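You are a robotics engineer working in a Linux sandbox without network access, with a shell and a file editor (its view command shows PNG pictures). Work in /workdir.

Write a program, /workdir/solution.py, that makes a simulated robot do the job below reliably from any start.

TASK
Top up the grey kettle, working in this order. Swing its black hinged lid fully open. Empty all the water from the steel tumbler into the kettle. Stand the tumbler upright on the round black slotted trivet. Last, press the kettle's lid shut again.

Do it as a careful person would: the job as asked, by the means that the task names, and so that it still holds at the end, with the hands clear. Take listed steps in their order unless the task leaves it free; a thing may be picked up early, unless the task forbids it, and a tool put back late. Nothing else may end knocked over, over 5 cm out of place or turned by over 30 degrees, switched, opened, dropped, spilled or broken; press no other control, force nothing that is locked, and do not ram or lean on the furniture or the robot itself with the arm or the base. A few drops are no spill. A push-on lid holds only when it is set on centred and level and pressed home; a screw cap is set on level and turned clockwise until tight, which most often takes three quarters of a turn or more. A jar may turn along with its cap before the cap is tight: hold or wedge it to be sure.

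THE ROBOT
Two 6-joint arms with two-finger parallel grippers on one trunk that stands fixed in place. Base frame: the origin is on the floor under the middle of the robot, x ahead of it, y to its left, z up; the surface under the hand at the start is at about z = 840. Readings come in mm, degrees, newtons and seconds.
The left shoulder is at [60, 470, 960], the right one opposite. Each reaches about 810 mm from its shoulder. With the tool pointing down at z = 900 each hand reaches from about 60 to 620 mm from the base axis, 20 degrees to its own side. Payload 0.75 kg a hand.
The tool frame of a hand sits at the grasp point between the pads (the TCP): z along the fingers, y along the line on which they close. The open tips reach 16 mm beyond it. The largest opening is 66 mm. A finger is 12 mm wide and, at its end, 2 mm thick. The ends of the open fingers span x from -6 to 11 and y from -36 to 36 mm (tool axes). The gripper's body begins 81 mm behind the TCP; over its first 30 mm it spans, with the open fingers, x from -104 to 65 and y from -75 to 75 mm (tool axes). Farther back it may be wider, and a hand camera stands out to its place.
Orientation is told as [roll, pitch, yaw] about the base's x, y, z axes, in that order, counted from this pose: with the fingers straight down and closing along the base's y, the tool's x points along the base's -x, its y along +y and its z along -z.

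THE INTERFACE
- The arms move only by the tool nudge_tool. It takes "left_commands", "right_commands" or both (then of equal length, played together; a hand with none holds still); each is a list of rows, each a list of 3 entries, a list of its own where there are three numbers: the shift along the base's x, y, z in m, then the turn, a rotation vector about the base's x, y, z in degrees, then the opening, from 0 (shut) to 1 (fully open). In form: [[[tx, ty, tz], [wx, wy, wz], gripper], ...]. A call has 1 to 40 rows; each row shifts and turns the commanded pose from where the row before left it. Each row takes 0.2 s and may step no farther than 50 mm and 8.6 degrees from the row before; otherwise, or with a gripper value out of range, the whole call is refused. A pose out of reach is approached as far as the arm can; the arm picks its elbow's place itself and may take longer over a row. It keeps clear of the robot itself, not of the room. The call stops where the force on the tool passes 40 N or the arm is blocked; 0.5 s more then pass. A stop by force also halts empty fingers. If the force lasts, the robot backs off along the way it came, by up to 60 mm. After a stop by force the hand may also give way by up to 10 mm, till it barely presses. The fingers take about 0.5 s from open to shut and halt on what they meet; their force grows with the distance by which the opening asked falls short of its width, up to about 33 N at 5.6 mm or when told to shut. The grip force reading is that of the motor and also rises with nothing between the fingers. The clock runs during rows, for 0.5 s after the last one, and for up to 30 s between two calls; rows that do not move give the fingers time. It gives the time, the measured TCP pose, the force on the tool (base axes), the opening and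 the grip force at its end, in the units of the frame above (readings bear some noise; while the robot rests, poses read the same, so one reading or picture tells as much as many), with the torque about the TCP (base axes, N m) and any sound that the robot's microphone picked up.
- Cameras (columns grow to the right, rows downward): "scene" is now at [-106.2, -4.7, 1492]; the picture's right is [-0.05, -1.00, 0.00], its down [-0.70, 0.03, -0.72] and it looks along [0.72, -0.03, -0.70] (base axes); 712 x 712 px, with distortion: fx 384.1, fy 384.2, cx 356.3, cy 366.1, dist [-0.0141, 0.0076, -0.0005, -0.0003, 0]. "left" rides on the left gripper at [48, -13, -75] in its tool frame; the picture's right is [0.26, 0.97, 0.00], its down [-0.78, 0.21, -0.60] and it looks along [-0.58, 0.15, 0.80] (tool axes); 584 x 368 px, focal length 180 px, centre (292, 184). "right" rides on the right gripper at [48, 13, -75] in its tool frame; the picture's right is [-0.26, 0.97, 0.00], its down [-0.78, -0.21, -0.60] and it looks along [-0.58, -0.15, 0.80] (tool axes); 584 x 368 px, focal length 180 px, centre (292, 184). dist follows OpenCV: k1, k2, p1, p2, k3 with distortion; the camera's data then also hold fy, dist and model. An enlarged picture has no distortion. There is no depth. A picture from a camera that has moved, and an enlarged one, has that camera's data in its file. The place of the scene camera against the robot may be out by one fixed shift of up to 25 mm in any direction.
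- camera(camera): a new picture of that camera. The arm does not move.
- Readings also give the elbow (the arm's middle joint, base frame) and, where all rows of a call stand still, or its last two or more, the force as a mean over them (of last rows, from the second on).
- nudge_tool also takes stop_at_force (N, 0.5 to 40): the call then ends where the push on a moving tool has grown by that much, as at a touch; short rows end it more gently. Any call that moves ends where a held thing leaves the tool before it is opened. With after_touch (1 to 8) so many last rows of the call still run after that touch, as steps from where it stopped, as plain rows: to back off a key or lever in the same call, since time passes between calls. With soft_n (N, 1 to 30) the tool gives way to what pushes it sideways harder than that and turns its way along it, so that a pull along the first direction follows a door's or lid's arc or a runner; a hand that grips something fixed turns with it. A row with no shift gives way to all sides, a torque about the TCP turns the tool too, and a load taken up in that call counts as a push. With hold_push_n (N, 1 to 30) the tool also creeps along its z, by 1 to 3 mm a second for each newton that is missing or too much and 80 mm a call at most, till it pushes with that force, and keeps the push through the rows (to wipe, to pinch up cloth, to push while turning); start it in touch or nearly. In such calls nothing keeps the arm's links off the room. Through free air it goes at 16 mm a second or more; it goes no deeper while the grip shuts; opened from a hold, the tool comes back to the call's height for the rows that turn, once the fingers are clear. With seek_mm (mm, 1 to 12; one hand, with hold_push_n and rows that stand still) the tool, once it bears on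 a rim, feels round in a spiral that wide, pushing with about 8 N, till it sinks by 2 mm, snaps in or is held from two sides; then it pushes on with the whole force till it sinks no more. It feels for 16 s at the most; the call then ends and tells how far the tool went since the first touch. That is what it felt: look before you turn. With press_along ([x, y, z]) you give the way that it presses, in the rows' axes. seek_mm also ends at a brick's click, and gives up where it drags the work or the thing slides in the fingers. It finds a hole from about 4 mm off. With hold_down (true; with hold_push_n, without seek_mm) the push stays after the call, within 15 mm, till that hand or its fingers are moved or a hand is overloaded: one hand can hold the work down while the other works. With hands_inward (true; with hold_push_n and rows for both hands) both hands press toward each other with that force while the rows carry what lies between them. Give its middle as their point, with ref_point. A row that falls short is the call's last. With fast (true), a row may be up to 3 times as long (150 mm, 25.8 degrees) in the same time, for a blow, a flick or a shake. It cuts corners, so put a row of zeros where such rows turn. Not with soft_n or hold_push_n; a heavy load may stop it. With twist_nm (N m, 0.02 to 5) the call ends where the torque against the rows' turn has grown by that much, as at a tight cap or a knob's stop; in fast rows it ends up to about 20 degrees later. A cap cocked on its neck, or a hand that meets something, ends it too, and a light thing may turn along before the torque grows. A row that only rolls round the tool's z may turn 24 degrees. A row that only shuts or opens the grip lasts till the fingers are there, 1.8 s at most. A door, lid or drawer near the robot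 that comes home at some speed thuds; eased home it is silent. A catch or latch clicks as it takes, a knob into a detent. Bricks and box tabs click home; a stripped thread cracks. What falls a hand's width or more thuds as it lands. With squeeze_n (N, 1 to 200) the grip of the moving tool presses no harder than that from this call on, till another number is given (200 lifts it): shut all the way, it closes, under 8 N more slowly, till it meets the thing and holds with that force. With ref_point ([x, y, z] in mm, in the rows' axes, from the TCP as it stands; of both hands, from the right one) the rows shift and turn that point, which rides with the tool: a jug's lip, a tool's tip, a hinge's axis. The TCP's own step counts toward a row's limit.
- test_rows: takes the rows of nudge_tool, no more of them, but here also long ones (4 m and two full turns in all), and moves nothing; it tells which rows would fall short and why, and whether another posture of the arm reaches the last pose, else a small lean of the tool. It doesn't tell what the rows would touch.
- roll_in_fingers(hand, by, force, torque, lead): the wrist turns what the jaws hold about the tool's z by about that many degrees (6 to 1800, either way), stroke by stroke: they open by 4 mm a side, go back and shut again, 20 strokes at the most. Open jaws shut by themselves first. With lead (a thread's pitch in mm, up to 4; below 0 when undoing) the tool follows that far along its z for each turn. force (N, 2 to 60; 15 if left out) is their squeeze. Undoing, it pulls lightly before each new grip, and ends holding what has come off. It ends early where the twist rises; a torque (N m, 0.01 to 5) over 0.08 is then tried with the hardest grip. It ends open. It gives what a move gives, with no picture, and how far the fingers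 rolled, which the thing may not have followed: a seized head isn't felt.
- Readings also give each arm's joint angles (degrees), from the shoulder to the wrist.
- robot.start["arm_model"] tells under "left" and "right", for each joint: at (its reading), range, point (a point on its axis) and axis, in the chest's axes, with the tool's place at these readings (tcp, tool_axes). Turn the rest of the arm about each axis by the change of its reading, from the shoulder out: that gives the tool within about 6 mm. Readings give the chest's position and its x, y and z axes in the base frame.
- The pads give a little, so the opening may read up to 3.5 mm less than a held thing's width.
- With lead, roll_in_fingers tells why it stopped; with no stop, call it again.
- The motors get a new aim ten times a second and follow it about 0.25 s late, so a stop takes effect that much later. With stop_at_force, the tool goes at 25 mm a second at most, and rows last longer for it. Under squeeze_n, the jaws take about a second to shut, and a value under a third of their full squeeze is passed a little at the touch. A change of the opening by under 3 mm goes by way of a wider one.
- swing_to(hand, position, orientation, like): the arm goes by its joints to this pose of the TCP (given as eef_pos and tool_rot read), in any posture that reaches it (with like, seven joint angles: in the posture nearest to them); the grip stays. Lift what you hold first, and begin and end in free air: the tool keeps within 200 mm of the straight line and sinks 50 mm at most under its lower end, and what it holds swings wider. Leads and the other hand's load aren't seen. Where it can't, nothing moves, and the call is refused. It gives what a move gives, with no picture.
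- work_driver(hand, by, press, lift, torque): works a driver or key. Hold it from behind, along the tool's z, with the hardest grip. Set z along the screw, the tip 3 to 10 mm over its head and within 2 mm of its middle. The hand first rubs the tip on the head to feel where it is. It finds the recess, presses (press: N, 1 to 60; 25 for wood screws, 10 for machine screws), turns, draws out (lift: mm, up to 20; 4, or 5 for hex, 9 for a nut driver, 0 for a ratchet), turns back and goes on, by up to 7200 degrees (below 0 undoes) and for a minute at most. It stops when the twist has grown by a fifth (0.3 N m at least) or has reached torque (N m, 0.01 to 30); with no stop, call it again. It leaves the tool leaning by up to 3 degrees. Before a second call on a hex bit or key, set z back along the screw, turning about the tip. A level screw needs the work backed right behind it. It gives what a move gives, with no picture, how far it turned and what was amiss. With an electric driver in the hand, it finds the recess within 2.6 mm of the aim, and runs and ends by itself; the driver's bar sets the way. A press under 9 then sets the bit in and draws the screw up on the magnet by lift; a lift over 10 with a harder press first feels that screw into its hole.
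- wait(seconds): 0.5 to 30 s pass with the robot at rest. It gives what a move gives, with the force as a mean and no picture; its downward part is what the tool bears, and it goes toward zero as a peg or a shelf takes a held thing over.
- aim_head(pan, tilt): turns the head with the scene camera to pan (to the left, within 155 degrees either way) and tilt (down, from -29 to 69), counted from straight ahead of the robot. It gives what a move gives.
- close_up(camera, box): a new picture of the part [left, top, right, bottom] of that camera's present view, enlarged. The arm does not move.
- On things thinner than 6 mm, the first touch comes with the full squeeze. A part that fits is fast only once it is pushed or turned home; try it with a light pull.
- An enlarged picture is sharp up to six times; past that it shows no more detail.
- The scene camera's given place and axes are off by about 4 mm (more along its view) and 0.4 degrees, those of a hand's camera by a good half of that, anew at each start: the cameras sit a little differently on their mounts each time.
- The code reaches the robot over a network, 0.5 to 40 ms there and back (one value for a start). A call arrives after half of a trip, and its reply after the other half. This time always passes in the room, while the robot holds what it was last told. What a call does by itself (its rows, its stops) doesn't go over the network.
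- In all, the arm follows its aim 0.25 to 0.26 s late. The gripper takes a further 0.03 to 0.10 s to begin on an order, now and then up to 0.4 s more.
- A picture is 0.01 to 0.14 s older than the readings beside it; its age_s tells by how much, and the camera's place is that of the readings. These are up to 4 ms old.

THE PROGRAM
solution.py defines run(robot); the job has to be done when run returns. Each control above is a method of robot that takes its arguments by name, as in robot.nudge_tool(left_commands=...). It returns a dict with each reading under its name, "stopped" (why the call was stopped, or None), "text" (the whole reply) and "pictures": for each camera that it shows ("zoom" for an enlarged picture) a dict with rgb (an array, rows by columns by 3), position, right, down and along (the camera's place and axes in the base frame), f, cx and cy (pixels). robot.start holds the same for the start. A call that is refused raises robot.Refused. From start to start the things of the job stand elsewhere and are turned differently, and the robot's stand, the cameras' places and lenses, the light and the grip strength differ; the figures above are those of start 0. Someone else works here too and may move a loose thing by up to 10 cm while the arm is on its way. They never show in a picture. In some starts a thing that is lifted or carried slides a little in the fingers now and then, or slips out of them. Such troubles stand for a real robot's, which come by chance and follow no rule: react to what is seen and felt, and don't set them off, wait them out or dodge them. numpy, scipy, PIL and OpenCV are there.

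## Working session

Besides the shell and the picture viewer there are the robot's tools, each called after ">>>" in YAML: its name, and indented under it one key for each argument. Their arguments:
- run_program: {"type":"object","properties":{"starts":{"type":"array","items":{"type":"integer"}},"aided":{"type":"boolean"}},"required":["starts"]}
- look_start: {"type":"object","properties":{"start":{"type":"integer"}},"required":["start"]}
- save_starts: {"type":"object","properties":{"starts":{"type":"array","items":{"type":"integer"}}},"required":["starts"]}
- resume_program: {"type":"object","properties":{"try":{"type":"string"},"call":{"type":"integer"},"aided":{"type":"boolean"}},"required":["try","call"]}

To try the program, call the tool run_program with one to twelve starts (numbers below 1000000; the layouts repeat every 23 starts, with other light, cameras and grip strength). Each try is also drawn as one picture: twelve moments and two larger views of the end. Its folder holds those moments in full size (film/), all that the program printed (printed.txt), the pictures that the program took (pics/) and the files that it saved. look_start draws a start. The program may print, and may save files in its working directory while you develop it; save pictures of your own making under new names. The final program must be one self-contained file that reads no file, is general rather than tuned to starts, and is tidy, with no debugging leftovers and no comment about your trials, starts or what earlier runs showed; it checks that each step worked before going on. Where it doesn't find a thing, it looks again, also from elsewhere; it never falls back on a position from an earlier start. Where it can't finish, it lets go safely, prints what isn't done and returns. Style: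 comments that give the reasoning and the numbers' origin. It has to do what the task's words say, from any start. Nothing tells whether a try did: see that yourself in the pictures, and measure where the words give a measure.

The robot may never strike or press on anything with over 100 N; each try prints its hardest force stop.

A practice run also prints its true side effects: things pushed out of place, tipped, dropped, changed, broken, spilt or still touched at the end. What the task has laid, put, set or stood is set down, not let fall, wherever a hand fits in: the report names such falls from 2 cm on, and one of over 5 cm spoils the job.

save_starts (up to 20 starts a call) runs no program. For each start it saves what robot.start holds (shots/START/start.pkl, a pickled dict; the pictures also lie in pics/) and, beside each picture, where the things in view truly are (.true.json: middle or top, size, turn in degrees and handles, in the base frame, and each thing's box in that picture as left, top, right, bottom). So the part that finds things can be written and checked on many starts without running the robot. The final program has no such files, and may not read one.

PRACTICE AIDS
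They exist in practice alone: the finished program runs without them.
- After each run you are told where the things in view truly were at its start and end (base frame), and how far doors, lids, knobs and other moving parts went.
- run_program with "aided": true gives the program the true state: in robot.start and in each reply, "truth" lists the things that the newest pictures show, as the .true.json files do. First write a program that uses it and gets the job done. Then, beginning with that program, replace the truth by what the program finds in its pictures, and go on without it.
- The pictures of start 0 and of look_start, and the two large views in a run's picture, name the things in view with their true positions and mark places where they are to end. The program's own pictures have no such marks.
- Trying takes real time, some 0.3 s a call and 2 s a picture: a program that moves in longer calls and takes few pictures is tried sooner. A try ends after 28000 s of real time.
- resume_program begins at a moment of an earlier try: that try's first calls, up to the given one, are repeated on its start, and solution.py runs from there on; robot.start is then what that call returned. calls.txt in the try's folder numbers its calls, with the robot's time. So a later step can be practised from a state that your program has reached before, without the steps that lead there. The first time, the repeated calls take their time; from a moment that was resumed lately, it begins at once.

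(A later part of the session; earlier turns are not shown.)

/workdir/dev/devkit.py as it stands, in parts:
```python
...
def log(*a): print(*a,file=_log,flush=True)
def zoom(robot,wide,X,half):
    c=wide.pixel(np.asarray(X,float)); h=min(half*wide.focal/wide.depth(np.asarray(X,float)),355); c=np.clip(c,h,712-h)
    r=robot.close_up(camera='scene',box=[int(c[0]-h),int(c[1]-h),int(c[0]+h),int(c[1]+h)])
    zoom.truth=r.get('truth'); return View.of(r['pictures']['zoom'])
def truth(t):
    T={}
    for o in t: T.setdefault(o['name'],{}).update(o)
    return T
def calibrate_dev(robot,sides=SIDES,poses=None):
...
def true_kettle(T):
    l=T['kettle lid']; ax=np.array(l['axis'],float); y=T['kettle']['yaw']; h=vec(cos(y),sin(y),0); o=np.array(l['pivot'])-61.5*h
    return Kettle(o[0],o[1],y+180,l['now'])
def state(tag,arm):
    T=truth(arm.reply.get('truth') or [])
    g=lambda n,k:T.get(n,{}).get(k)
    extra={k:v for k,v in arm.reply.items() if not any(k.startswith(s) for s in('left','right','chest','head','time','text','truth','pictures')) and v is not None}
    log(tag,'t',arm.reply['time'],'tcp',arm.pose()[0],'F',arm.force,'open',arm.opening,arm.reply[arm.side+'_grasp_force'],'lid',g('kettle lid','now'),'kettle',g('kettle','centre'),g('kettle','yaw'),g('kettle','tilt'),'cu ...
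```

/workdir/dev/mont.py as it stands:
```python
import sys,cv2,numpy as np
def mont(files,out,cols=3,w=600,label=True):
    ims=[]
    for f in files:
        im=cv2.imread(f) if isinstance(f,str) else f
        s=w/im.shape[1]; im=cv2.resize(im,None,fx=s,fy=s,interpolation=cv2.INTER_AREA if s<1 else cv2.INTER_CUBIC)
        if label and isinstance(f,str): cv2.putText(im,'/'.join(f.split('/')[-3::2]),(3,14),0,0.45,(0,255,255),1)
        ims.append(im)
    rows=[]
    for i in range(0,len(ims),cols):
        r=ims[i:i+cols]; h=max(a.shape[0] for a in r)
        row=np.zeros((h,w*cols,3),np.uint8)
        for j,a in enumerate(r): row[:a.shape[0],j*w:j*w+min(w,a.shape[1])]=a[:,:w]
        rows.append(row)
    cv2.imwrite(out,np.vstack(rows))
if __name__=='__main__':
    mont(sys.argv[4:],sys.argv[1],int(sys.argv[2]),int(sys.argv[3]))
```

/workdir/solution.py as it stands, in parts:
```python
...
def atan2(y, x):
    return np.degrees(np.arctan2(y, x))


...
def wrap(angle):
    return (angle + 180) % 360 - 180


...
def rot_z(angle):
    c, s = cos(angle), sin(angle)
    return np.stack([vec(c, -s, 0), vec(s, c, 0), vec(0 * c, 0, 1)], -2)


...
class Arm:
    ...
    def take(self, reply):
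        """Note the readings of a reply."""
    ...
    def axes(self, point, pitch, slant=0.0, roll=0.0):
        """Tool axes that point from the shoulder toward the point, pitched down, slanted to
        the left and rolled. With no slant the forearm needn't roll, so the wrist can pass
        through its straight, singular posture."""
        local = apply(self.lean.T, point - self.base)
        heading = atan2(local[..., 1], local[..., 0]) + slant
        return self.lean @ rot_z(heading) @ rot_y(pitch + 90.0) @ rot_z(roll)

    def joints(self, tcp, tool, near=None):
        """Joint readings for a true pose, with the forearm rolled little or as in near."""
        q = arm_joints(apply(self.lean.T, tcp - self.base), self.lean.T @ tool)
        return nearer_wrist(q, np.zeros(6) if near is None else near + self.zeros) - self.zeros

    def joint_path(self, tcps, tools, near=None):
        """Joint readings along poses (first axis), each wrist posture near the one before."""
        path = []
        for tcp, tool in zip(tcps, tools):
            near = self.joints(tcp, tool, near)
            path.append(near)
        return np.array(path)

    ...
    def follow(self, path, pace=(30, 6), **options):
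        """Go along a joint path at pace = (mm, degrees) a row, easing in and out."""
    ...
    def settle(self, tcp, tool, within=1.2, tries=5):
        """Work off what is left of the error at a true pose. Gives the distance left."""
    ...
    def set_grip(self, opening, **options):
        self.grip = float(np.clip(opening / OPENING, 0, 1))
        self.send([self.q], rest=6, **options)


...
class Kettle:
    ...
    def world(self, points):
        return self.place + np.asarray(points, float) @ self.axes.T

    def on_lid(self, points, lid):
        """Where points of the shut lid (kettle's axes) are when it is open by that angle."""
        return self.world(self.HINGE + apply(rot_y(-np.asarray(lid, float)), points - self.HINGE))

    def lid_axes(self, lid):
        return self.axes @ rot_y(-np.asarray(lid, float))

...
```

```bash
cd /workdir && cat src/30_calibration.py src/40_shapes.py dev/devkit.py dev/e5.py
```

```text
# ------------------------------------------------------------------ calibration

CELL = 2.0                                  # about the size of the counter's finest speckles
GRID = vec(*np.meshgrid(np.arange(140, 860, CELL), np.arange(-700, 700, CELL), indexing="ij"),
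           COUNTER)
# What the open fingers hide in the left hand's picture; the right one is its mirror image.
FINGER_OUTLINES = [[[0, 118], [242, 120], [240, 160], [150, 320], [100, 368], [0, 368]],
                   [[338, 152], [365, 150], [540, 218], [584, 258], [584, 368], [383, 368]]]


def speckles(brightness, valid):
    """The counter's pattern at sizes from 2 to 10 mm, free of light and shade."""
    weight = valid.astype(np.float32)

    def smooth(cells):
        return (cv2.GaussianBlur(brightness * weight, (0, 0), cells)
                / (cv2.GaussianBlur(weight, (0, 0), cells) + 1e-6))

    return np.clip(smooth(1) - smooth(5), -0.15, 0.15) * weight


def peak_offset(before, peak, after):
    """Where the parabola through three neighbouring values has its top."""
    return 0.5 * (before - after) / min(before - 2 * peak + after, -1e-9)


class Calibration:
    """Finds the errors of both arms and all three cameras from the speckled counter.

    The scene camera's pictures make a map of the bare counter. Patches of it are found again
    in the hand cameras' pictures, taken in various postures, and one least-squares fit then
    brings all the sightings into agreement, which leaves errors of about a millimetre.
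    """

    # The size to be expected of each error, from the robot's description: the scene camera's
    # place and axes; for each arm its joint zeros, lean and place, and the camera's seat.
    SPREAD = np.r_[[10] * 3, [0.5] * 3,
                   np.tile(np.r_[1.5, 1, 1, 3, 2, 3, 0.4, 0.4, [1] * 3, [2] * 3, [0.25] * 3], 2)]

    def __init__(self, arms):
        self.arms = arms
        self.errors = np.zeros(len(self.SPREAD))
        self.sightings = []

    def make_map(self, views, hulls):
        """Map the counter from scene pictures, leaving out the things with these hulls."""
        self.scene = views[0]
        seen = [view.shows(GRID) for view in views]
        count = np.sum(seen, 0)
        brightness = (sum(view.sample(view.brightness(0.8), GRID) * shown
                          for view, shown in zip(views, seen)) / np.maximum(count, 1))
        brightness = brightness.astype(np.float32)
        # The counter is dark, with weak edges. Anything else lies off its plane.
        smooth = cv2.GaussianBlur(brightness, (0, 0), 1.5)
        usual = np.median(brightness[(count > 0) & (abs(GRID[..., 0] - 420) < 180)])
        other = (smooth > usual + 0.75) | (np.hypot(*np.gradient(smooth)) > 0.1) | (count == 0)
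        other = cv2.morphologyEx(other.astype(np.uint8), cv2.MORPH_CLOSE, np.ones((9, 9), np.uint8))
        _, labels, stats, _ = cv2.connectedComponentsWithStats(other)
        other = ((labels > 0) & (stats[labels, cv2.CC_STAT_AREA] > 60)).astype(np.uint8)
        for hull in hulls:
            shadow = self.scene.on_level(self.scene.pixel(hull), COUNTER)
            cells = ((shadow - GRID[0, 0])[:, 1::-1] / CELL).astype(np.int32)
            cv2.fillConvexPoly(other, cv2.convexHull(cells), 1)
        bare = 1 - cv2.dilate(other, np.ones((5, 5), np.uint8))
        # The cupboards below the counter's front edge show as strips nearer than x = 260.
        _, labels, stats, middles = cv2.connectedComponentsWithStats(bare)
        keep = (stats[:, cv2.CC_STAT_AREA] > 1500) & (GRID[0, 0, 0] + CELL * middles[:, 1] > 260)
        self.bare = keep[labels] & (labels > 0)
        self.map = speckles(brightness, self.bare)

    def patches(self, view, free, half, search):
        """Map points and the pixels at which the view shows them, by patch correlation."""
        ray = GRID - view.position
        footprint = view.depth(GRID) * norm(ray) / abs(ray[..., 2]) / view.focal
        valid = view.shows(GRID) & (view.sample(free, GRID) > 0.99) & (footprint < 9)
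        pattern = speckles(view.sample(view.brightness(0.4), GRID), valid)
        usable = cv2.erode((valid & self.bare).astype(np.uint8),
                           np.ones((2 * half - 6,) * 2, np.uint8))
        reach = half + search
        points, pixels = [], []
        for i, j in np.argwhere(usable[reach:-reach:9, reach:-reach:9]) * 9 + reach:
            score = cv2.matchTemplate(self.map[i - reach:i + reach + 1, j - reach:j + reach + 1],
                                      pattern[i - half:i + half + 1, j - half:j + half + 1],
                                      cv2.TM_CCOEFF_NORMED)
            a, b = np.unravel_index(score.argmax(), score.shape)
            if score[a, b] > 0.5 and 0 < a < 2 * search and 0 < b < 2 * search:
                shift = [a + peak_offset(*score[a - 1:a + 2, b]) - search,
                         b + peak_offset(*score[a, b - 1:b + 2]) - search, 0]
                points.append(GRID[i, j] + CELL * np.array(shift))
                pixels.append(view.pixel(GRID[i, j]))
        return np.array(points), np.array(pixels)

    def sight(self, arm):
        """Take a picture with the open hand and keep its matches. Gives whether it served."""
        told = View.of(arm.robot.camera(camera=arm.side)["pictures"][arm.side])
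        free = np.ones(told.rgb.shape[:2], np.float32)
        cv2.fillPoly(free, [np.array(outline) for outline in FINGER_OUTLINES], 0)
        free = free if arm.side == "left" else free[:, ::-1].copy()
        view, error = arm.true_view(told, arm.reading), np.zeros(6)
        # First a wide search (6 degrees at 500 mm), then narrow ones from the pose so found.
        for half, search, tolerance in ((16, 30, 3.0), (12, 5, 1.2), (12, 3, 0.8)):
            points, pixels = self.patches(view.moved(error), free, half, search)
            if len(points) < 15:
                return False

            def misfit(e):
                return np.r_[(view.moved(e).pixel(points) - pixels).ravel(), e[:3] / 30, e[3:] / 10]

            for scale in (1.5 * tolerance, 0.5 * tolerance):
                error = least_squares(misfit, error, loss="cauchy", f_scale=scale).x
        good = np.flatnonzero(norm(view.moved(error).pixel(points) - pixels) < 0.8)
        if len(good) < max(25, 0.6 * len(points)):
            return False
        good = good[np.linspace(0, len(good) - 1, min(len(good), 70)).astype(int)]
        self.sightings.append((arm, arm.reading, told, self.scene.pixel(points[good]), pixels[good]))
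        return True

    def use(self, errors):
        self.errors = errors
        for arm, part in zip(self.arms, np.split(errors[6:], 2)):
            arm.set_errors(part)

    def solve(self):
        """Fit all errors to the sightings. Gives the median misfit in pixels."""
        def misfit(errors):
            self.use(errors)
            scene = self.scene.moved(errors[:6])
            parts = [(arm.true_view(told, reading).pixel(scene.on_level(mapped, COUNTER)) - pixels)
                     .ravel() / 0.5 for arm, reading, told, mapped, pixels in self.sightings]
            return np.concatenate(parts + [errors / self.SPREAD])

        fit = least_squares(misfit, self.errors, x_scale=self.SPREAD, loss="soft_l1", f_scale=2,
                            ftol=1e-5)
        self.use(fit.x)
        return 0.5 * np.median(abs(fit.fun[:-len(self.SPREAD)]))


# ------------------------------------------------------------------ shapes
# All sizes are measured in enlarged pictures from the calibrated cameras.

def box_points(x, y, z, step=16):
    """Points on the faces of a box with these ranges."""
    axes = [np.linspace(low, high, int((high - low) / step) + 2) for low, high in (x, y, z)]
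    points = vec(*np.meshgrid(*axes)).reshape(-1, 3)
    return points[((points == points.min(0)) | (points == points.max(0))).any(1)]


# In tool axes: rail, wrist, the housing on top and its post, and the hand camera underneath.
HAND_BODY = np.vstack([box_points((-22, 22), (-75, 75), (-110, -81), 23),
                       box_points((-26, 26), (-28, 28), (-215, -120), 30),
                       box_points((-104, -56), (-22, 22), (-137, -88), 25),
                       box_points((-55, -25), (-10, 10), (-125, -105), 31),
                       box_points((30, 65), (-24, 24), (-95, -74), 25)])
# Cross sections of a finger: z, its span in x, and its inner and outer face beyond the opening.
FINGER = np.array([[17, -2, 8, 0, 2], [8, -5, 9, 0, 5], [0, -7, 10, 1, 8], [-10, -11, 12, 1, 12],
                   [-20, -14, 13, 2, 16], [-32, -19, 15, 2, 21], [-45, -24, 22, 3, 27],
                   [-58, -28, 28, 4, 29], [-72, -20, 20, 4, 29]], float)


def hand_points(opening):
    fingers = [[x, side * (opening / 2 + y), z] for z, low, high, inner, outer in FINGER
               for x in (low, (low + high) / 2, high) for y in (inner, outer) for side in (-1, 1)]
    return np.vstack([fingers, HAND_BODY])


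def to_rod(points, start, end, radius):
    start, run = np.asarray(start, float), np.subtract(end, start)
    share = np.clip((points - start) @ run / (run @ run), 0, 1)
    return norm(points - start - share[..., None] * run) - radius


def to_prism(*beyond):
    """The distance to a solid, from how far a point is beyond each of its crossing bounds."""
    beyond = np.stack(np.broadcast_arrays(*beyond), -1)
    return norm(np.maximum(beyond, 0)) + np.minimum(beyond.max(-1), 0)


class Kettle:
    """Its own axes start on the counter under the middle of its body, with x to the spout."""

    RIM, RIM_RADIUS, FOOT_RADIUS = 196.0, 60.0, 79.0
    HINGE = np.array([-61.5, 0, 199])
    KNOB, KNOB_RADIUS = np.array([13.0, 0, 222]), 12.0
    LID_RADIUS, LID_FRONT, LID_UNDER, LID_TOP = 58.0, 44.0, 194.0, 207.0
    OPEN = 82.0                             # the hinge's stop
    HANDLE = np.array([[-58.0, 0, 175], [-102, 0, 177], [-121, 0, 157], [-124, 0, 62],
                       [-105, 0, 45], [-75, 0, 40]])

    def __init__(self, x, y, heading, lid=0.0):
        self.place, self.heading, self.lid = vec(x, y, COUNTER), heading, lid
        self.axes = rot_z(heading)

    def world(self, points):
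        return self.place + np.asarray(points, float) @ self.axes.T

    def on_lid(self, points, lid):
        """Where points of the shut lid (kettle's axes) are when it is open by that angle."""
        return self.world(self.HINGE + apply(rot_y(-np.asarray(lid, float)), points - self.HINGE))

    def lid_axes(self, lid):
        return self.axes @ rot_y(-np.asarray(lid, float))

    def hull(self):
        return self.world(np.vstack([ring(88, 0, 24), ring(66, 215, 24), [[86, 0, 200]],
                                     self.HANDLE + [-16, 14, 12], self.HANDLE + [-16, -14, 12]]))

    def to_body(self, points):
        p = (points - self.place) @ self.axes
        radius = self.FOOT_RADIUS + (self.RIM_RADIUS - self.FOOT_RADIUS) * p[..., 2] / self.RIM
        parts = [to_prism(norm(p[..., :2]) - np.maximum(radius, self.RIM_RADIUS),
                          p[..., 2] - self.RIM),
                 to_rod(p, (50, 0, 184), (71, 0, 187), 11),         # spout
                 to_rod(p, (-38, 65, 22), (-56, 97, 22), 20)]       # switch
        parts += [to_rod(p, a, b, 12) for a, b in zip(self.HANDLE, self.HANDLE[1:])]
        return np.min(parts, 0)

    def to_lid(self, points, lid, knob=True):
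        p = (points - self.world(self.HINGE)) @ self.lid_axes(lid) + self.HINGE
        radius = norm(p[..., :2])
        dome = self.LID_TOP - 5 * np.minimum(radius / self.LID_RADIUS, 1) ** 2
        distance = to_prism(np.maximum(radius - self.LID_RADIUS, p[..., 0] - self.LID_FRONT),
                            np.maximum(p[..., 2] - dome, self.LID_UNDER - p[..., 2]))
        if knob:
            distance = np.minimum(distance, to_rod(p, self.KNOB - 12 * UP, self.KNOB - 3 * UP,
                                                   self.KNOB_RADIUS + 1))
        return distance

    def distance(self, points):
        return np.minimum(self.to_body(points), self.to_lid(points, self.lid))


class Tumbler:
    HEIGHT, RIM_RADIUS = 97.0, 38.0
    PROFILE = np.array([[0, 27.3], [85, 33.8], [97, 38.0]])     # height and radius

    def __init__(self, x, y, z=COUNTER):
        self.place = vec(x, y, z)

    @classmethod
    def radius(cls, height):
        return np.interp(height, *cls.PROFILE.T)

    @classmethod
    def points(cls):
        return np.vstack([ring(cls.radius(z), z, 16) for z in (0, 25, 50, 75, cls.HEIGHT)])

    def hull(self):
        return self.place + self.points() * [1.2, 1.2, 1]

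    def distance(self, points):
        p = points - self.place
        return to_prism(norm(p[..., :2]) - self.radius(p[..., 2]), p[..., 2] - self.HEIGHT)


class Trivet:
    HEIGHT, RADIUS = 18.0, 90.0

    def __init__(self, x, y):
        self.place = vec(x, y, COUNTER)

    def hull(self):
        return self.place + np.vstack([ring(self.RADIUS + 10, z, 24) for z in (0, self.HEIGHT)])

    def distance(self, points):
        p = points - self.place
        return to_prism(norm(p[..., :2]) - self.RADIUS, p[..., 2] - self.HEIGHT)


# ---- development only
import pickle, sys, time
_log=open('log.txt','w') if __name__=='<run_path>' else sys.stdout
np.set_printoptions(precision=1,suppress=True,linewidth=200)
def log(*a): print(*a,file=_log,flush=True)
def zoom(robot,wide,X,half):
    c=wide.pixel(np.asarray(X,float)); h=min(half*wide.focal/wide.depth(np.asarray(X,float)),355); c=np.clip(c,h,712-h)
    r=robot.close_up(camera='scene',box=[int(c[0]-h),int(c[1]-h),int(c[0]+h),int(c[1]+h)])
    zoom.truth=r.get('truth'); return View.of(r['pictures']['zoom'])
def truth(t):
    T={}
    for o in t: T.setdefault(o['name'],{}).update(o)
    return T
def calibrate_dev(robot,sides=SIDES,poses=None):
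    arms=[Arm(robot,s) for s in SIDES]; cal=Calibration(arms); wide=View.of(robot.start['pictures']['scene']); T=truth(robot.start['truth'])
    hull=lambda c,r,top: np.vstack([ring(r,COUNTER,24),ring(r,top,24)])+[c[0],c[1],0]
    cal.make_map([zoom(robot,wide,[450,y,840],330) for y in (250,-250)],[hull(T['kettle lid']['centre'],88,1040),hull(T['steel tumbler']['centre'],45,937),hull(T['trivet']['top'],100,860)])
    for arm in arms:
        if arm.side not in sides: continue
        for x,y,z,pitch,slant,roll in poses or [(330,330,1150,90,0,0),(320,200,1170,70,25,-40),(300,100,1180,55,0,60),(300,100,1180,55,0,-60),(310,200,1170,60,-30,0),(260,330,1020,55,0,0)]:
            p=np.array([x,-arm.sign*y,z],float); st=arm.follow([arm.joints(p,arm.axes(p,pitch,-arm.sign*slant,-arm.sign*roll))],pace=(40,8))
            log(arm.side,st,arm.q,arm.pose()[0]-p,cal.sight(arm))
        arm.follow([arm.home],pace=(40,8))
    t=time.time(); log('misfit',cal.solve(),time.time()-t); log(np.round(cal.errors,2).tolist())
    return arms,cal,wide,T
def true_kettle(T):
    l=T['kettle lid']; ax=np.array(l['axis'],float); y=T['kettle']['yaw']; h=vec(cos(y),sin(y),0); o=np.array(l['pivot'])-61.5*h
    return Kettle(o[0],o[1],y+180,l['now'])
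def state(tag,arm):
    T=truth(arm.reply.get('truth') or [])
    g=lambda n,k:T.get(n,{}).get(k)
    extra={k:v for k,v in arm.reply.items() if not any(k.startswith(s) for s in('left','right','chest','head','time','text','truth','pictures')) and v is not None}
    log(tag,'t',arm.reply['time'],'tcp',arm.pose()[0],'F',arm.force,'open',arm.opening,arm.reply[arm.side+'_grasp_force'],'lid',g('kettle lid','now'),'kettle',g('kettle','centre'),g('kettle','yaw'),g('kettle','tilt'),'cup',g('steel tumbler','centre'),g('steel tumbler','tilt'),extra)
def run(robot):
    arms,cal,wide,T=calibrate_dev(robot,['left']); arm=arms[0]; K=true_kettle(T); GP=np.array([3,0,6.])
    def pose(lid,pitch,slant=0,back=0):
        k=K.on_lid(K.KNOB,lid); n=K.lid_axes(lid)[:,2]; R=arm.axes(k,pitch,slant); m=R.T@n
        R=R@rot_z(atan2(-m[1],-m[0])); return k-R@(GP+[0,0,back]),R
    def go(ps,**k):
        return arm.follow(arm.joint_path(*zip(*ps),near=arm.q),**k)
    def look(): zoom(robot,wide,K.world([0,0,230]),130)
    arm.follow([arm.joints(*pose(0,50,0,100))]); arm.set_grip(45)
    go([pose(0,50,0,b) for b in (70,40,20)],pace=(15,4)); arm.settle(*pose(0,50,0,20))
    go([pose(0,50,0,b) for b in (10,0)],pace=(6,4)); arm.settle(*pose(0,50)); look(); robot.camera(camera='left'); state('at',arm)
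    arm.set_grip(0,squeeze_n=10); state('grip',arm); look()
    for a in (3,6,10,15,22,30):
        go([pose(a,50-0.7*a)],pace=(4,3)); arm.settle(*pose(a,50-0.7*a),tries=1,within=2); state(a,arm)
    arm.set_grip(45); state('rel',arm); look(); arm.take(robot.wait(seconds=3)); state('wait',arm)
    if truth(arm.reply['truth'])['kettle lid']['now']>25:
        arm.set_grip(0,squeeze_n=10)
        for a in (40,50,60,70,76,80,83,86):
            go([pose(a,50-0.7*a)],pace=(4,3)); arm.settle(*pose(a,50-0.7*a),tries=1,within=2); state(a,arm)
        look(); arm.set_grip(45); state('rel',arm); go([pose(86,-10,0,b) for b in (20,40,60)]); state('back',arm); look()
```

```bash
cd /workdir && cat runs/010_start0/log.txt; cat dev/layouts.py; cat shots/0/pics/*scene.true.json | head -120
```

```text
left None [-27.4  -8.6  82.2  -0.2 106.1  -0.2] [-1.3  0.3  0.2] True
left None [-51.4  -5.   76.8  10.2  91.6 -68.6] [ 1.  -0.6 -0.8] True
left None [-56.5  -3.6  78.2  -1.2  71.6  60.6] [ 0.2 -0.1 -3.1] True
left None [-57.6  -3.7  77.5   1.2  72.4 -60.3] [-1.3  0.8  1. ] True
left None [-36.8 -10.7  85.7 -19.7  82.8  38.8] [ 2.5 -2.3 -0.5] True
left None [-35.3 -44.9 140.6   0.6  49.8  -0.3] [-1.5  1.4  0. ] True
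misfit 0.06733760050806836 0.770484447479248
[4.09, -2.12, -6.24, -0.07, -0.17, 0.02, -1.12, 0.71, -0.55, 3.39, -0.95, 1.02, 0.2, -0.56, -0.04, 0.02, -0.25, 0.72, -0.75, -0.82, -0.09, -0.29, 0.0, 0.0, 0.0, 0.0, 0.0, 0.0, 0.0, 0.0, 0.0, 0.0, 0.0, 0.0, 0.0, 0.0, 0.0, 0.0, 0.0, 0.0]
at t 34.1 tcp [ 446.1    9.2 1068.4] F [-11.3  13.3  -5.2] open 45.1 0.1 lid -0.0 kettle [440.0, 51.0, 938.0] 99.0 0 cup [264.0, 50.0, 888.0] 0 {}
grip t 37.5 tcp [ 449.6    9.8 1069.3] F [ 1.4 -0.7  6.6] open 23.4 9.1 lid -0.0 kettle [440.0, 50.0, 938.0] 99.0 0 cup [264.0, 50.0, 888.0] 0 {}
3 t 39.7 tcp [ 447.3   11.9 1072.7] F [2.1 3.2 1.3] open 23.4 9.0 lid 2.3 kettle [439.0, 51.0, 938.0] 99.0 0 cup [264.0, 50.0, 888.0] 0 {}
6 t 42.2 tcp [ 443.3   11.4 1076.4] F [-8.7 12.7 -5.2] open 23.4 8.9 lid 5.4 kettle [438.0, 48.0, 938.0] 96.0 0 cup [264.0, 50.0, 888.0] 0 {}
10 t 44.6 tcp [ 444.    14.  1080.9] F [ 17.8 -16.7   3.2] open 23.4 8.6 lid 9.6 kettle [439.0, 48.0, 938.0] 96.0 0 cup [264.0, 50.0, 888.0] 0 {}
15 t 46.1 tcp [ 443.2   18.  1087.3] F [ 14.4 -15.2   2. ] open 23.4 9.0 lid 15.0 kettle [439.0, 48.0, 938.0] 96.0 0 cup [264.0, 50.0, 888.0] 0 {}
22 t 47.8 tcp [ 442.2   23.6 1093.6] F [ 14.3 -15.8   3.9] open 23.4 9.5 lid 21.3 kettle [439.0, 48.0, 938.0] 96.0 0 cup [264.0, 50.0, 888.0] 0 {}
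30 t 49.8 tcp [ 441.    31.4 1100.8] F [ 13.7 -13.3   1.9] open 23.4 9.3 lid 29.3 kettle [439.0, 48.0, 938.0] 96.0 0 cup [264.0, 50.0, 888.0] 0 {}
rel t 51.9 tcp [ 440.8   31.8 1102.4] F [  9.5 -12.5   0.2] open 45.4 0.0 lid -0.0 kettle [439.0, 48.0, 938.0] 96.0 0 cup [264.0, 50.0, 888.0] 0 {'heard': 'click'}
wait t 55.4 tcp [ 440.7   32.2 1102.9] F [ 8.1 -8.4 -1.5] open 45.4 0.0 lid -0.0 kettle [439.0, 48.0, 938.0] 96.0 0 cup [264.0, 50.0, 888.0] 0 {}
import json,pickle,numpy as np
L={}
for s in range(23):
    t=json.load(open(f'/workdir/shots/{s}/pics/000_scene.true.json'))['things']
    d={}
    for o in t:
        if o['name']=='kettle lid': d['pivot']=o['pivot'];d['knob']=o['handles'][0];d['lid']=o['centre'];d['axis']=o['axis']
        if o['name']=='steel tumbler': d['cup']=o['centre']
        if o['name']=='kettle': d['kettle']=o['centre'];d['yaw']=o['yaw']
        if o['name']=='trivet' and 'top' in o: d['trivet']=o['top'];d['tyaw']=o['yaw']
    L[s]=d
if __name__=='__main__':
    for s,d in L.items():
        st=pickle.load(open(f'/workdir/shots/{s}/start.pkl','rb'))
        p=st['pictures']['scene']
        print(s,'lid',d['lid'][:2],'yaw',d['yaw'],'cup',d['cup'][:2],'triv',d['trivet'][:2],'cam',p['position'],p['f'],st['head pan, tilt'],st['left_eef_pos'],st['right_eef_pos'], np.round(np.linalg.norm(np.subtract(d['knob'],d['pivot'])[:2]),1))
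{"time_s": 0.0, "things": [{"name": "kettle lid", "centre": [444.0, 23.0, 1039.0], "handles": [[447.0, 7.0, 1062.0]], "moves": "turns", "axis": [-0.99, -0.16, 0.0], "pivot": [435.0, 81.0, 1039.0], "now": -0.0, "shut_open": [0.0, 82.0], "box": [290, 313, 354, 355]}, {"name": "steel tumbler", "centre": [264.0, 50.0, 888.0], "size": [76.0, 76.0, 97.0], "yaw": -94.0, "tilt": 0, "foot_top_z": [840.0, 937.0], "box": [288, 431, 334, 492]}, {"name": "kettle", "centre": [440.0, 51.0, 938.0], "size": [219.0, 156.0, 196.0], "yaw": 99.0, "tilt": 0, "foot_top_z": [840.0, 1036.0], "handles": [[425.0, 143.0, 953.0]], "box": [257, 318, 370, 433]}, {"name": "trivet", "top": [470.0, -235.0, 858.0], "size": [122.0, 122.0], "yaw": 88.0}, {"name": "trivet", "centre": [470.0, -235.0, 849.0], "size": [180.0, 180.0, 18.0], "yaw": 88.0, "tilt": 0, "foot_top_z": [840.0, 858.0], "box": [405, 359, 486, 420]}, {"name": "water bowl", "centre": [620.0, 400.0, 872.0], "size": [162.0, 162.0, 65.0], "yaw": -90.0, "tilt": 0, "foot_top_z": [840.0, 905.0], "box": [133, 316, 205, 370]}]}
```

View /workdir/start0/pics/000_scene.png

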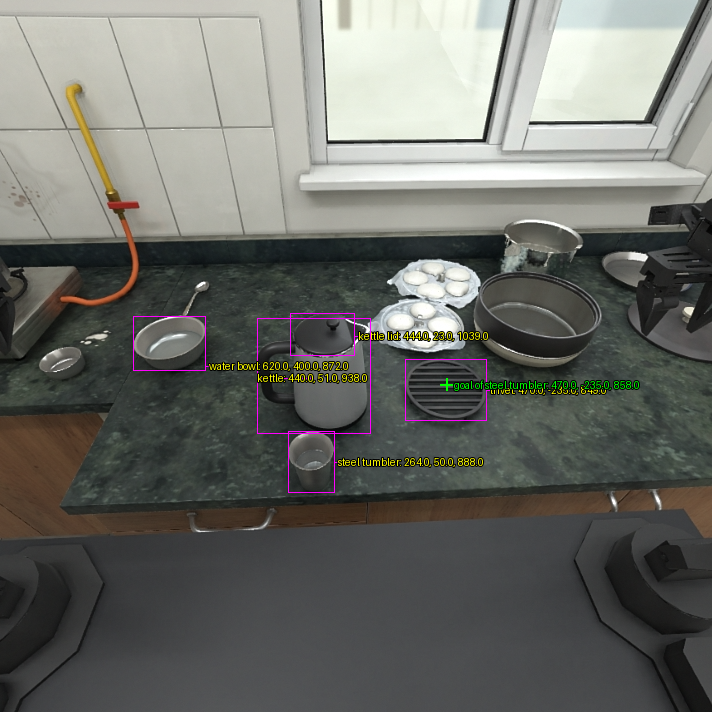

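```bash
cd /workdir && cat > dev/e6.py <<'EOF'
def run(robot):
    arms,cal,wide,T=calibrate_dev(robot,['left']); arm=arms[0]; K=true_kettle(T); GP=np.array([3,0,6.])
    def pose(lid,pitch,slant=0,back=0):
        k=K.on_lid(K.KNOB,lid); n=K.lid_axes(lid)[:,2]; R=arm.axes(k,pitch,slant); m=R.T@n
        R=R@rot_z(atan2(-m[1],-m[0])); return k-R@(GP+[0,0,back]),R
    def go(ps,**k):
        return arm.follow(arm.joint_path(*zip(*ps),near=arm.q),**k)
    def look(): zoom(robot,wide,K.world([0,0,230]),130)
    P=lambda a: 50-0.5*a
    arm.follow([arm.joints(*pose(0,50,0,100))]); arm.set_grip(45)
    go([pose(0,50,0,b) for b in (70,40,20)],pace=(15,4)); arm.settle(*pose(0,50,0,20))
    go([pose(0,50,0,b) for b in (10,0)],pace=(6,4)); arm.settle(*pose(0,50)); look(); state('at',arm)
    arm.set_grip(0,squeeze_n=10); state('grip',arm)
    for a in (10,22,30,40,50,60,70,76,80,83,86):
        go([pose(a,P(a))],pace=(4,3)); arm.settle(*pose(a,P(a)),tries=1,within=2); state(a,arm); log(arm.q)
    look(); arm.set_grip(45); state('rel',arm); look();arm.take(robot.wait(seconds=3)); state('wait',arm)
    for a in (76,70,64,58,52,46,40):
        now=truth(arm.reply['truth'])['kettle lid']['now']
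        if now<20: break
        go([pose(now,P(now))],pace=(4,3))
        arm.set_grip(0,squeeze_n=10); go([pose(a,P(a))],pace=(4,3)); state(a,arm); arm.set_grip(45); state('rel',arm); arm.take(robot.wait(seconds=2)); state('wait',arm)
    look()
EOF
cat src/[1234]*.py dev/devkit.py dev/e6.py > solution.py
```

```text
(no output)
```

>>> run_program:
  starts: [0]
  aided: true

```text
start 0: the program ran to its end; ended at 71 s after 44 calls; force stops 0; side effects: none; picture: runs/011_start0/film.png
truly, at the start (base frame, mm): kettle lid middle [444.0, 23.0, 1039.0], turned to -0.0 degrees (shut 0.0, open 82.0); steel tumbler middle [264.0, 50.0, 888.0], turned -94.0 degrees; kettle middle [440.0, 51.0, 938.0], turned 99.0 degrees; trivet top [470.0, -235.0, 858.0], turned 88.0 degrees; trivet middle [470.0, -235.0, 849.0], turned 88.0 degrees; water bowl middle [620.0, 400.0, 872.0], turned -90.0 degrees
truly, at the end (base frame, mm): kettle lid middle [440.0, 37.0, 1039.0], turned to -0.0 degrees (shut 0.0, open 82.0); steel tumbler middle [264.0, 50.0, 888.0], turned -94.0 degrees; kettle middle [430.0, 63.0, 938.0], turned 111.0 degrees; trivet top [470.0, -235.0, 858.0], turned 88.0 degrees; kettle switch middle [511.0, 121.0, 862.0], turned to 0.0 degrees (shut 0.0, open 14.0); top drawer middle [462.0, 225.0, 715.0], slid to 0.0 (shut 0.0, open 465.0); trivet middle [470.0, -235.0, 849.0], turned 88.0 degrees; water bowl middle [620.0, 400.0, 872.0], turned -90.0 degrees; idli middle [639.0, -209.0, 858.0]
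truly, parts that move: kettle lid turns from 0 (shut) to 82 (open) degrees: -0 at the start, -0 to 74.5 on the way, -0 at the end; kettle switch turns from 0 (shut) to 14 (open) degrees: -0 at the start, -0 to -0 on the way, 0 at the end; top drawer slides from 0 (shut) to 465 (open) mm: 0 at the start, 0 to 0 on the way, 0 at the end
```

```bash
cd /workdir && cat runs/011_start0/log.txt | tail -n +9; ls runs/011_start0/pics; python3 dev/mont.py dev/a.png 3 500 runs/011_start0/pics/*zoom.png
```

```text
at t 36.1 tcp [ 445.9    8.4 1067.7] F [-13.9  15.4  -7. ] open 45.1 0.0 lid -0.0 kettle [440.0, 51.0, 938.0] 99.0 0 cup [264.0, 50.0, 888.0] 0 {}
grip t 39.6 tcp [ 448.5   10.4 1068. ] F [-0.8  4.2  3.1] open 23.2 8.8 lid -0.0 kettle [440.0, 51.0, 938.0] 99.0 0 cup [264.0, 50.0, 888.0] 0 {}
10 t 42.5 tcp [ 445.8   16.  1081.9] F [ 19.1 -17.1   3.7] open 23.2 8.2 lid 11.1 kettle [439.0, 50.0, 939.0] 99.0 1 cup [264.0, 50.0, 888.0] 0 {}
[-48.4  18.6  71.7  -3.1  45.4 -10.7]
22 t 44.6 tcp [ 443.3   23.8 1095.3] F [ 17.  -15.2   4.6] open 21.8 9.0 lid 22.7 kettle [438.0, 50.0, 939.0] 98.0 1 cup [264.0, 50.0, 888.0] 0 {}
[-47.9  14.1  79.   -3.9  36.5 -22.1]
30 t 47.1 tcp [ 442.1   32.1 1102.8] F [ 15.2 -11.4   1.7] open 21.5 9.1 lid 29.8 kettle [438.0, 50.0, 939.0] 98.0 1 cup [264.0, 50.0, 888.0] 0 {}
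[-47.6  11.   84.2  -2.8  30.1 -31.8]
40 t 49.2 tcp [ 440.3   44.1 1110.3] F [ 15.9 -14.    4.2] open 21.1 9.1 lid 37.8 kettle [436.0, 53.0, 939.0] 100.0 2 cup [264.0, 50.0, 888.0] 0 {}
[-46.8   7.5  90.1  -3.9  23.1 -42.2]
50 t 51.3 tcp [ 438.3   56.5 1116.1] F [ 16.  -11.2   3.2] open 21.0 9.0 lid 46.4 kettle [434.0, 55.0, 940.0] 103.0 1 cup [264.0, 50.0, 888.0] 0 {}
[-46.1   4.4  96.1  -3.5  15.3 -54.9]
60 t 53.4 tcp [ 435.4   69.1 1119.3] F [15.8 -9.6  4.5] open 20.6 8.7 lid 54.2 kettle [433.0, 57.0, 939.0] 105.0 1 cup [264.0, 50.0, 888.0] 0 {}
[-45.3   1.6 102.4  -8.2   6.5 -61.6]
70 t 56.5 tcp [ 435.5   84.8 1120.3] F [1.4 3.8 8.6] open 20.9 7.9 lid 62.9 kettle [433.0, 62.0, 938.0] 109.0 0 cup [264.0, 50.0, 888.0] 0 {}
[-44.4  -0.6 108.1  -5.5  -1.9 -75.7]
76 t 58.2 tcp [ 432.8   92.3 1119.9] F [12.3 -7.8  3. ] open 20.9 8.5 lid 66.6 kettle [431.0, 63.0, 938.0] 110.0 0 cup [264.0, 50.0, 888.0] 0 {}
[-43.8  -1.6 111.4  -1.3  -7.1 -85.7]
80 t 61.1 tcp [ 430.1   95.9 1119.5] F [-6.6 10.8  1.9] open 20.6 9.3 lid 69.3 kettle [430.0, 63.0, 938.0] 111.0 0 cup [264.0, 50.0, 888.0] 0 {}
[-43.6  -2.2 113.6   0.9 -11.  -91.9]
83 t 63.6 tcp [ 429.4   99.8 1118.9] F [-3.6  4.1 12.3] open 20.4 8.5 lid 71.8 kettle [430.0, 63.0, 938.0] 111.0 0 cup [264.0, 50.0, 888.0] 0 {}
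[-43.4  -2.4 115.3  -1.4 -14.1 -92.8]
86 t 65.8 tcp [ 428.8  103.7 1117.7] F [ 0.1 -1.2 15.2] open 20.3 8.3 lid 74.5 kettle [430.0, 63.0, 938.0] 111.0 0 cup [264.0, 50.0, 888.0] 0 {}
[-43.2  -2.7 116.8  -1.5 -16.8 -96.3]
rel t 67.9 tcp [ 429.9  103.8 1100. ] F [0.8 2.3 3.6] open 45.3 0.1 lid -0.0 kettle [430.0, 63.0, 938.0] 111.0 0 cup [264.0, 50.0, 888.0] 0 {'heard': 'click'}
wait t 71.5 tcp [ 429.7  103.7 1098.7] F [0.4 3.  2.4] open 45.3 0.1 lid -0.0 kettle [430.0, 63.0, 938.0] 111.0 0 cup [264.0, 50.0, 888.0] 0 {}
000_left.json
000_left.png
000_right.json
000_right.png
000_scene.json
000_scene.png
001_zoom.json
001_zoom.png
002_zoom.json
002_zoom.png
004_left.json
004_left.png
006_left.json
006_left.png
009_left.json
009_left.png
011_left.json
011_left.png
014_left.json
014_left.png
016_left.json
016_left.png
027_zoom.json
027_zoom.png
050_zoom.json
050_zoom.png
052_zoom.json
052_zoom.png
055_zoom.json
055_zoom.png
```

View /workdir/dev/a.png

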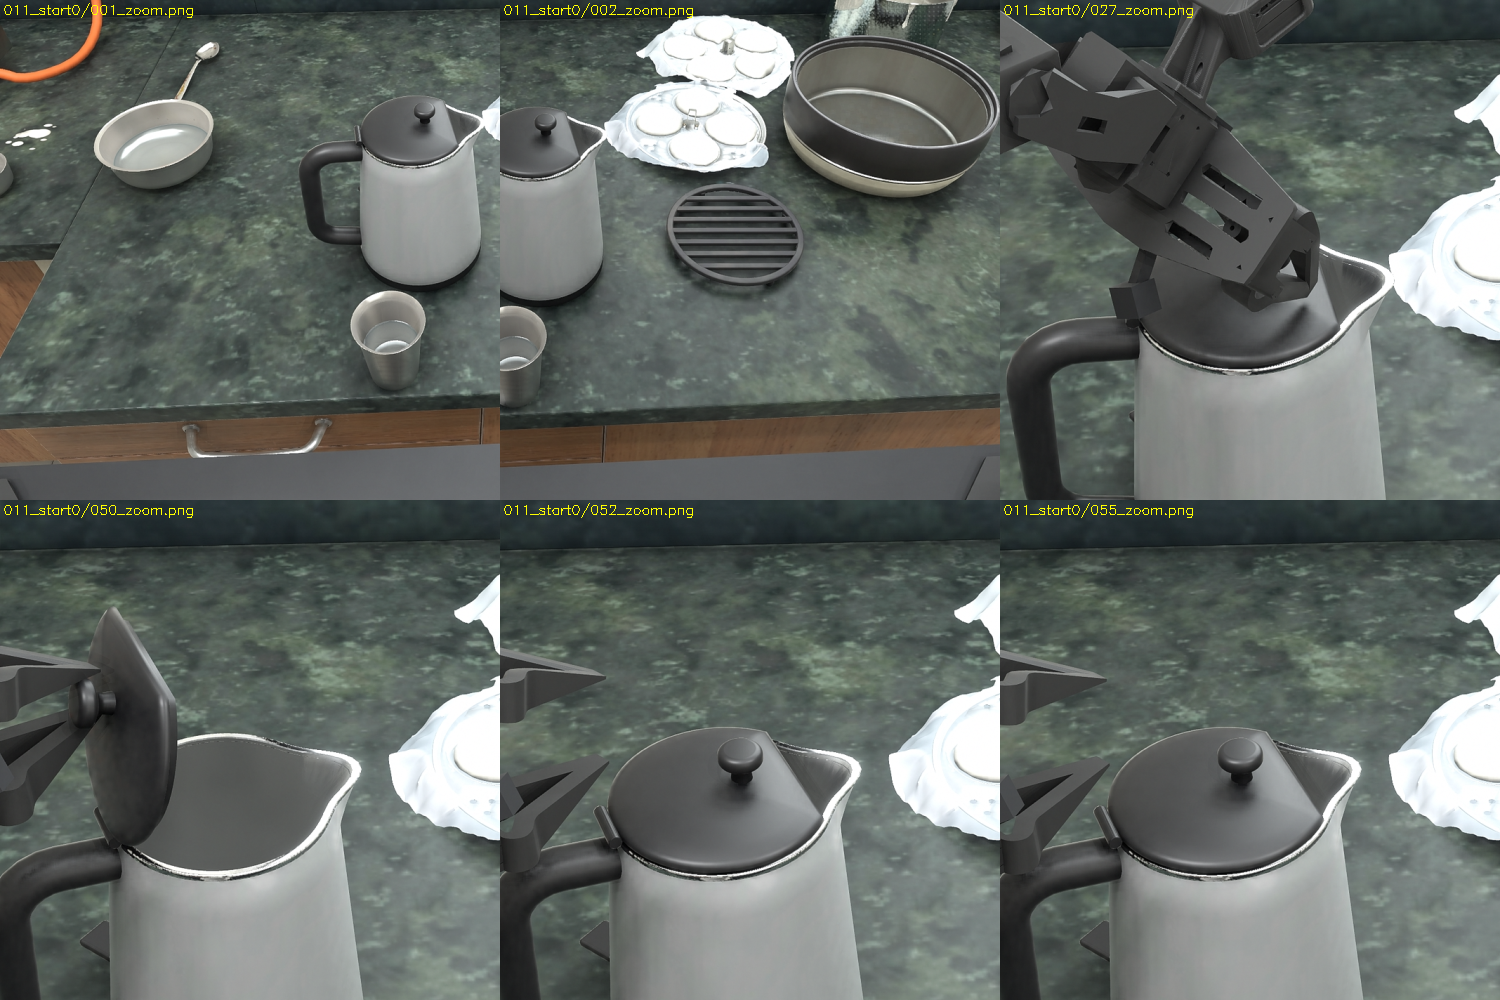

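```bash
cd /workdir && cat > dev/e6.py <<'EOF'
def run(robot):
    arms,cal,wide,T=calibrate_dev(robot,['left']); arm=arms[0]; K=true_kettle(T); GP=np.array([3,0,6.])
    def go(ps,**k):
        return arm.follow(arm.joint_path(*zip(*ps),near=arm.q),**k)
    def look(): zoom(robot,wide,K.world([0,0,230]),130)
    k=K.on_lid(K.KNOB,0)
    # tool leaning toward the arm, fingers closing along the hinge
    R=arm.axes(k,70,-10); m=R.T@K.axes[:,1]; R=R@rot_z(wrap(2*(atan2(m[1],m[0])-90))/2)
    pose=lambda b:(k-R@(GP+[0,0,b]),R)
    arm.follow([arm.joints(*pose(100))]); arm.set_grip(45)
    go([pose(b) for b in (70,40,20)],pace=(15,4)); arm.settle(*pose(20))
    go([pose(b) for b in (10,0)],pace=(6,4)); arm.settle(*pose(0)); look(); state('at',arm)
    arm.set_grip(0,squeeze_n=6); state('grip',arm); look()
    p0,R0=arm.pose(); H=K.world(K.HINGE)
    def arc(a):
        M=K.lid_axes(a)@K.axes.T; return H+M@(p0-H),M@R0
    log(arm.joint_path(*zip(*[arc(a) for a in range(0,90,10)]),near=arm.q))
    last=0
    for a in (10,22,30,40,50,60,70,76,80,83,86,89):
        go([arc(b) for b in np.linspace(last,a,4)[1:]],pace=(4,3)); last=a; state(a,arm); log('   ',arm.q,arm.pose()[0]-arc(a)[0])
        now=truth(arm.reply['truth'])['kettle lid']['now']
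        if now>81.5: break
    look(); arm.set_grip(45); state('rel',arm); look();arm.take(robot.wait(seconds=3)); state('wait',arm)
    for a in (79,76,70,64,58,52,46,40):
        now=truth(arm.reply['truth'])['kettle lid']['now']
        if now<20: break
        go([arc(now)],pace=(4,3))
        arm.set_grip(0,squeeze_n=6); go([arc(a)],pace=(4,3)); state(a,arm); arm.set_grip(45); state('rel',arm); arm.take(robot.wait(seconds=2)); state('wait',arm)
    look()
EOF
cat src/[1234]*.py dev/devkit.py dev/e6.py > solution.py
```

```text
(no output)
```

>>> run_program:
  starts: [0]
  aided: true

```text
start 0: the program ran to its end; ended at 95 s after 57 calls; force stops 0; side effects: none; picture: runs/012_start0/film.png
truly, at the start (base frame, mm): kettle lid middle [444.0, 23.0, 1039.0], turned to -0.0 degrees (shut 0.0, open 82.0); steel tumbler middle [264.0, 50.0, 888.0], turned -94.0 degrees; kettle middle [440.0, 51.0, 938.0], turned 99.0 degrees; trivet top [470.0, -235.0, 858.0], turned 88.0 degrees; trivet middle [470.0, -235.0, 849.0], turned 88.0 degrees; water bowl middle [620.0, 400.0, 872.0], turned -90.0 degrees
truly, at the end (base frame, mm): kettle lid middle [442.0, 23.0, 1039.0], turned to -0.0 degrees (shut 0.0, open 82.0); steel tumbler middle [264.0, 50.0, 888.0], turned -94.0 degrees; kettle middle [439.0, 51.0, 938.0], turned 98.0 degrees; trivet top [470.0, -235.0, 858.0], turned 88.0 degrees; kettle switch middle [531.0, 87.0, 862.0], turned to 0.0 degrees (shut 0.0, open 14.0); trivet middle [470.0, -235.0, 849.0], turned 88.0 degrees; top drawer middle [462.0, 225.0, 715.0], slid to 0.0 (shut 0.0, open 465.0); water bowl middle [620.0, 400.0, 872.0], turned -90.0 degrees; idli middle [639.0, -209.0, 858.0]
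truly, parts that move: kettle lid turns from 0 (shut) to 82 (open) degrees: -0 at the start, -0 to 82 on the way, -0 at the end; kettle switch turns from 0 (shut) to 14 (open) degrees: -0 at the start, -0 to -0 on the way, 0 at the end; top drawer slides from 0 (shut) to 465 (open) mm: 0 at the start, 0 to 0 on the way, 0 at the end
```

```bash
cd /workdir && d=$(ls -d runs/* | tail -1); tail -n +9 $d/log.txt; python3 dev/mont.py dev/a.png 3 500 $(ls $d/pics/*zoom.png | tail -n +3)
```

```text
at t 44.2 tcp [ 445.     7.6 1068.4] F [-6.1  5.9  1.4] open 45.2 0.2 lid -0.0 kettle [440.0, 51.0, 938.0] 99.0 0 cup [264.0, 50.0, 888.0] 0 {}
grip t 48.0 tcp [ 447.9    9.3 1068. ] F [-2.2  4.   3.4] open 22.5 5.0 lid -0.0 kettle [440.0, 51.0, 938.0] 99.0 0 cup [264.0, 50.0, 888.0] 0 {}
[[ -47.3   48.    14.5   -7.1   97.    28.9]
 [ -45.    30.7   47.   -13.5   73.8   31.9]
 [ -42.4   22.3   62.4  -22.1   59.5   37.6]
 [ -39.8   16.2   74.6  -34.6   47.9   47.6]
 [ -37.1   11.7   85.   -53.1   39.5   63.9]
 [ -34.5    8.9   94.   -77.6   36.5   86.3]
 [ -32.2    7.7  101.7 -102.    39.8  108.8]
 [ -30.3    8.2  107.9 -120.5   48.3  125.4]
 [ -29.1   10.4  112.7 -133.1   59.6  136.1]]
10 t 50.1 tcp [ 447.1   14.7 1081.4] F [ 22.1 -24.9  10.8] open 22.4 4.7 lid 10.3 kettle [439.0, 50.0, 938.0] 99.0 0 cup [264.0, 50.0, 888.0] 0 {}
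    [-45.   31.1  45.9 -13.4  74.5  31.7] [ 0.1 -0.7  1.2]
22 t 52.2 tcp [ 444.6   24.5 1094.8] F [ 19.6 -19.1   7.9] open 22.4 4.8 lid 22.2 kettle [439.0, 50.0, 938.0] 98.0 0 cup [264.0, 50.0, 888.0] 0 {}
    [-42.   20.9  64.9 -24.2  57.   39. ] [-0.8 -0.8  1.7]
30 t 54.0 tcp [ 442.9   32.5 1102.8] F [ 16.7 -15.6   5.5] open 22.4 5.0 lid 30.3 kettle [438.0, 50.0, 938.0] 98.0 0 cup [264.0, 50.0, 888.0] 0 {}
    [-39.9  16.   74.7 -34.8  47.8  47.9] [-1.2 -0.7  2.3]
40 t 55.9 tcp [ 441.7   44.5 1110.9] F [ 14.  -13.6   5.7] open 22.4 4.6 lid 41.5 kettle [439.0, 50.0, 938.0] 98.0 0 cup [264.0, 50.0, 888.0] 0 {}
    [-37.   11.6  84.9 -53.2  39.8  63.6] [-0.7  0.   2.9]
50 t 57.8 tcp [ 440.    57.  1116.1] F [ 14.7 -10.3   4.4] open 22.4 4.9 lid 51.2 kettle [439.0, 50.0, 938.0] 98.0 0 cup [264.0, 50.0, 888.0] 0 {}
    [-34.6   8.6  94.  -77.7  36.3  86.5] [-0.4  0.   2.7]
60 t 59.7 tcp [ 438.1   70.4 1119.2] F [11.4 -9.8  4.5] open 22.4 4.5 lid 61.3 kettle [439.0, 50.0, 938.0] 98.0 0 cup [264.0, 50.0, 888.0] 0 {}
    [ -32.1    7.5  101.5 -101.7   39.9  108.6] [-0.2  0.3  2.6]
70 t 61.6 tcp [ 436.2   82.3 1119.2] F [ 1.5 -2.9 12.6] open 22.4 5.6 lid 70.2 kettle [439.0, 50.0, 938.0] 98.0 0 cup [264.0, 50.0, 888.0] 0 {}
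    [ -30.5    8.2  107.8 -121.    48.1  125.4] [ 0.  -1.2  1.9]
76 t 63.4 tcp [ 435.1   93.1 1118.5] F [ 1.1 -1.8 14.7] open 22.5 5.2 lid 78.1 kettle [439.0, 50.0, 938.0] 98.0 0 cup [264.0, 50.0, 888.0] 0 {}
    [ -29.2    9.3  110.9 -128.6   55.6  132.3] [0.2 1.5 1.8]
80 t 64.9 tcp [ 434.    97.4 1117.3] F [ 0.2 -0.6 15.3] open 22.5 5.0 lid 81.3 kettle [439.0, 50.0, 938.0] 98.0 0 cup [264.0, 50.0, 888.0] 0 {}
    [ -29.    10.3  112.5 -133.    59.6  136. ] [-0.   0.4  1.6]
83 t 66.2 tcp [ 433.1  100.8 1116.5] F [ 4.  -3.4 16.6] open 22.5 5.3 lid 82.0 kettle [438.0, 51.0, 938.0] 98.0 1 cup [264.0, 50.0, 888.0] 0 {}
    [ -29.    11.3  113.8 -136.4   63.4  138.9] [-0.3 -0.1  1.7]
rel t 68.4 tcp [ 434.5  100.8 1099.2] F [0.5 1.4 4.2] open 45.5 0.0 lid 79.2 kettle [439.0, 50.0, 938.0] 98.0 0 cup [264.0, 50.0, 888.0] 0 {}
wait t 71.9 tcp [ 434.7  100.7 1097.1] F [-2.1  1.4  5.1] open 45.5 0.1 lid 78.8 kettle [439.0, 50.0, 938.0] 98.0 0 cup [264.0, 50.0, 888.0] 0 {}
79 t 78.8 tcp [ 433.9   96.3 1117.3] F [14.6 -6.6  0.3] open 23.1 4.8 lid 79.3 kettle [438.0, 50.0, 938.0] 98.0 0 cup [264.0, 50.0, 888.0] 0 {}
rel t 81.0 tcp [ 433.6   96.5 1118.1] F [ 9.4 -6.2 -0.8] open 45.3 0.1 lid 79.4 kettle [438.0, 50.0, 938.0] 98.0 0 cup [264.0, 50.0, 888.0] 0 {}
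wait t 83.5 tcp [ 433.3   96.6 1118.2] F [ 9.7 -4.  -2.5] open 45.3 0.0 lid 79.6 kettle [438.0, 50.0, 938.0] 98.0 0 cup [264.0, 50.0, 888.0] 0 {}
76 t 90.0 tcp [ 435.4   89.1 1111.4] F [  0.3  -1.2 -13.3] open 22.2 6.5 lid 71.6 kettle [439.0, 51.0, 938.0] 98.0 0 cup [264.0, 50.0, 888.0] 0 {}
rel t 92.2 tcp [ 435.3   90.5 1120.1] F [ 4.1 -1.8 -7.8] open 44.9 0.0 lid -0.0 kettle [439.0, 51.0, 938.0] 98.0 0 cup [264.0, 50.0, 888.0] 0 {'heard': 'click'}
wait t 94.7 tcp [ 435.3   90.5 1121.3] F [ 3.6 -1.7 -7.5] open 44.9 0.0 lid -0.0 kettle [439.0, 51.0, 938.0] 98.0 0 cup [264.0, 50.0, 888.0] 0 {}
```

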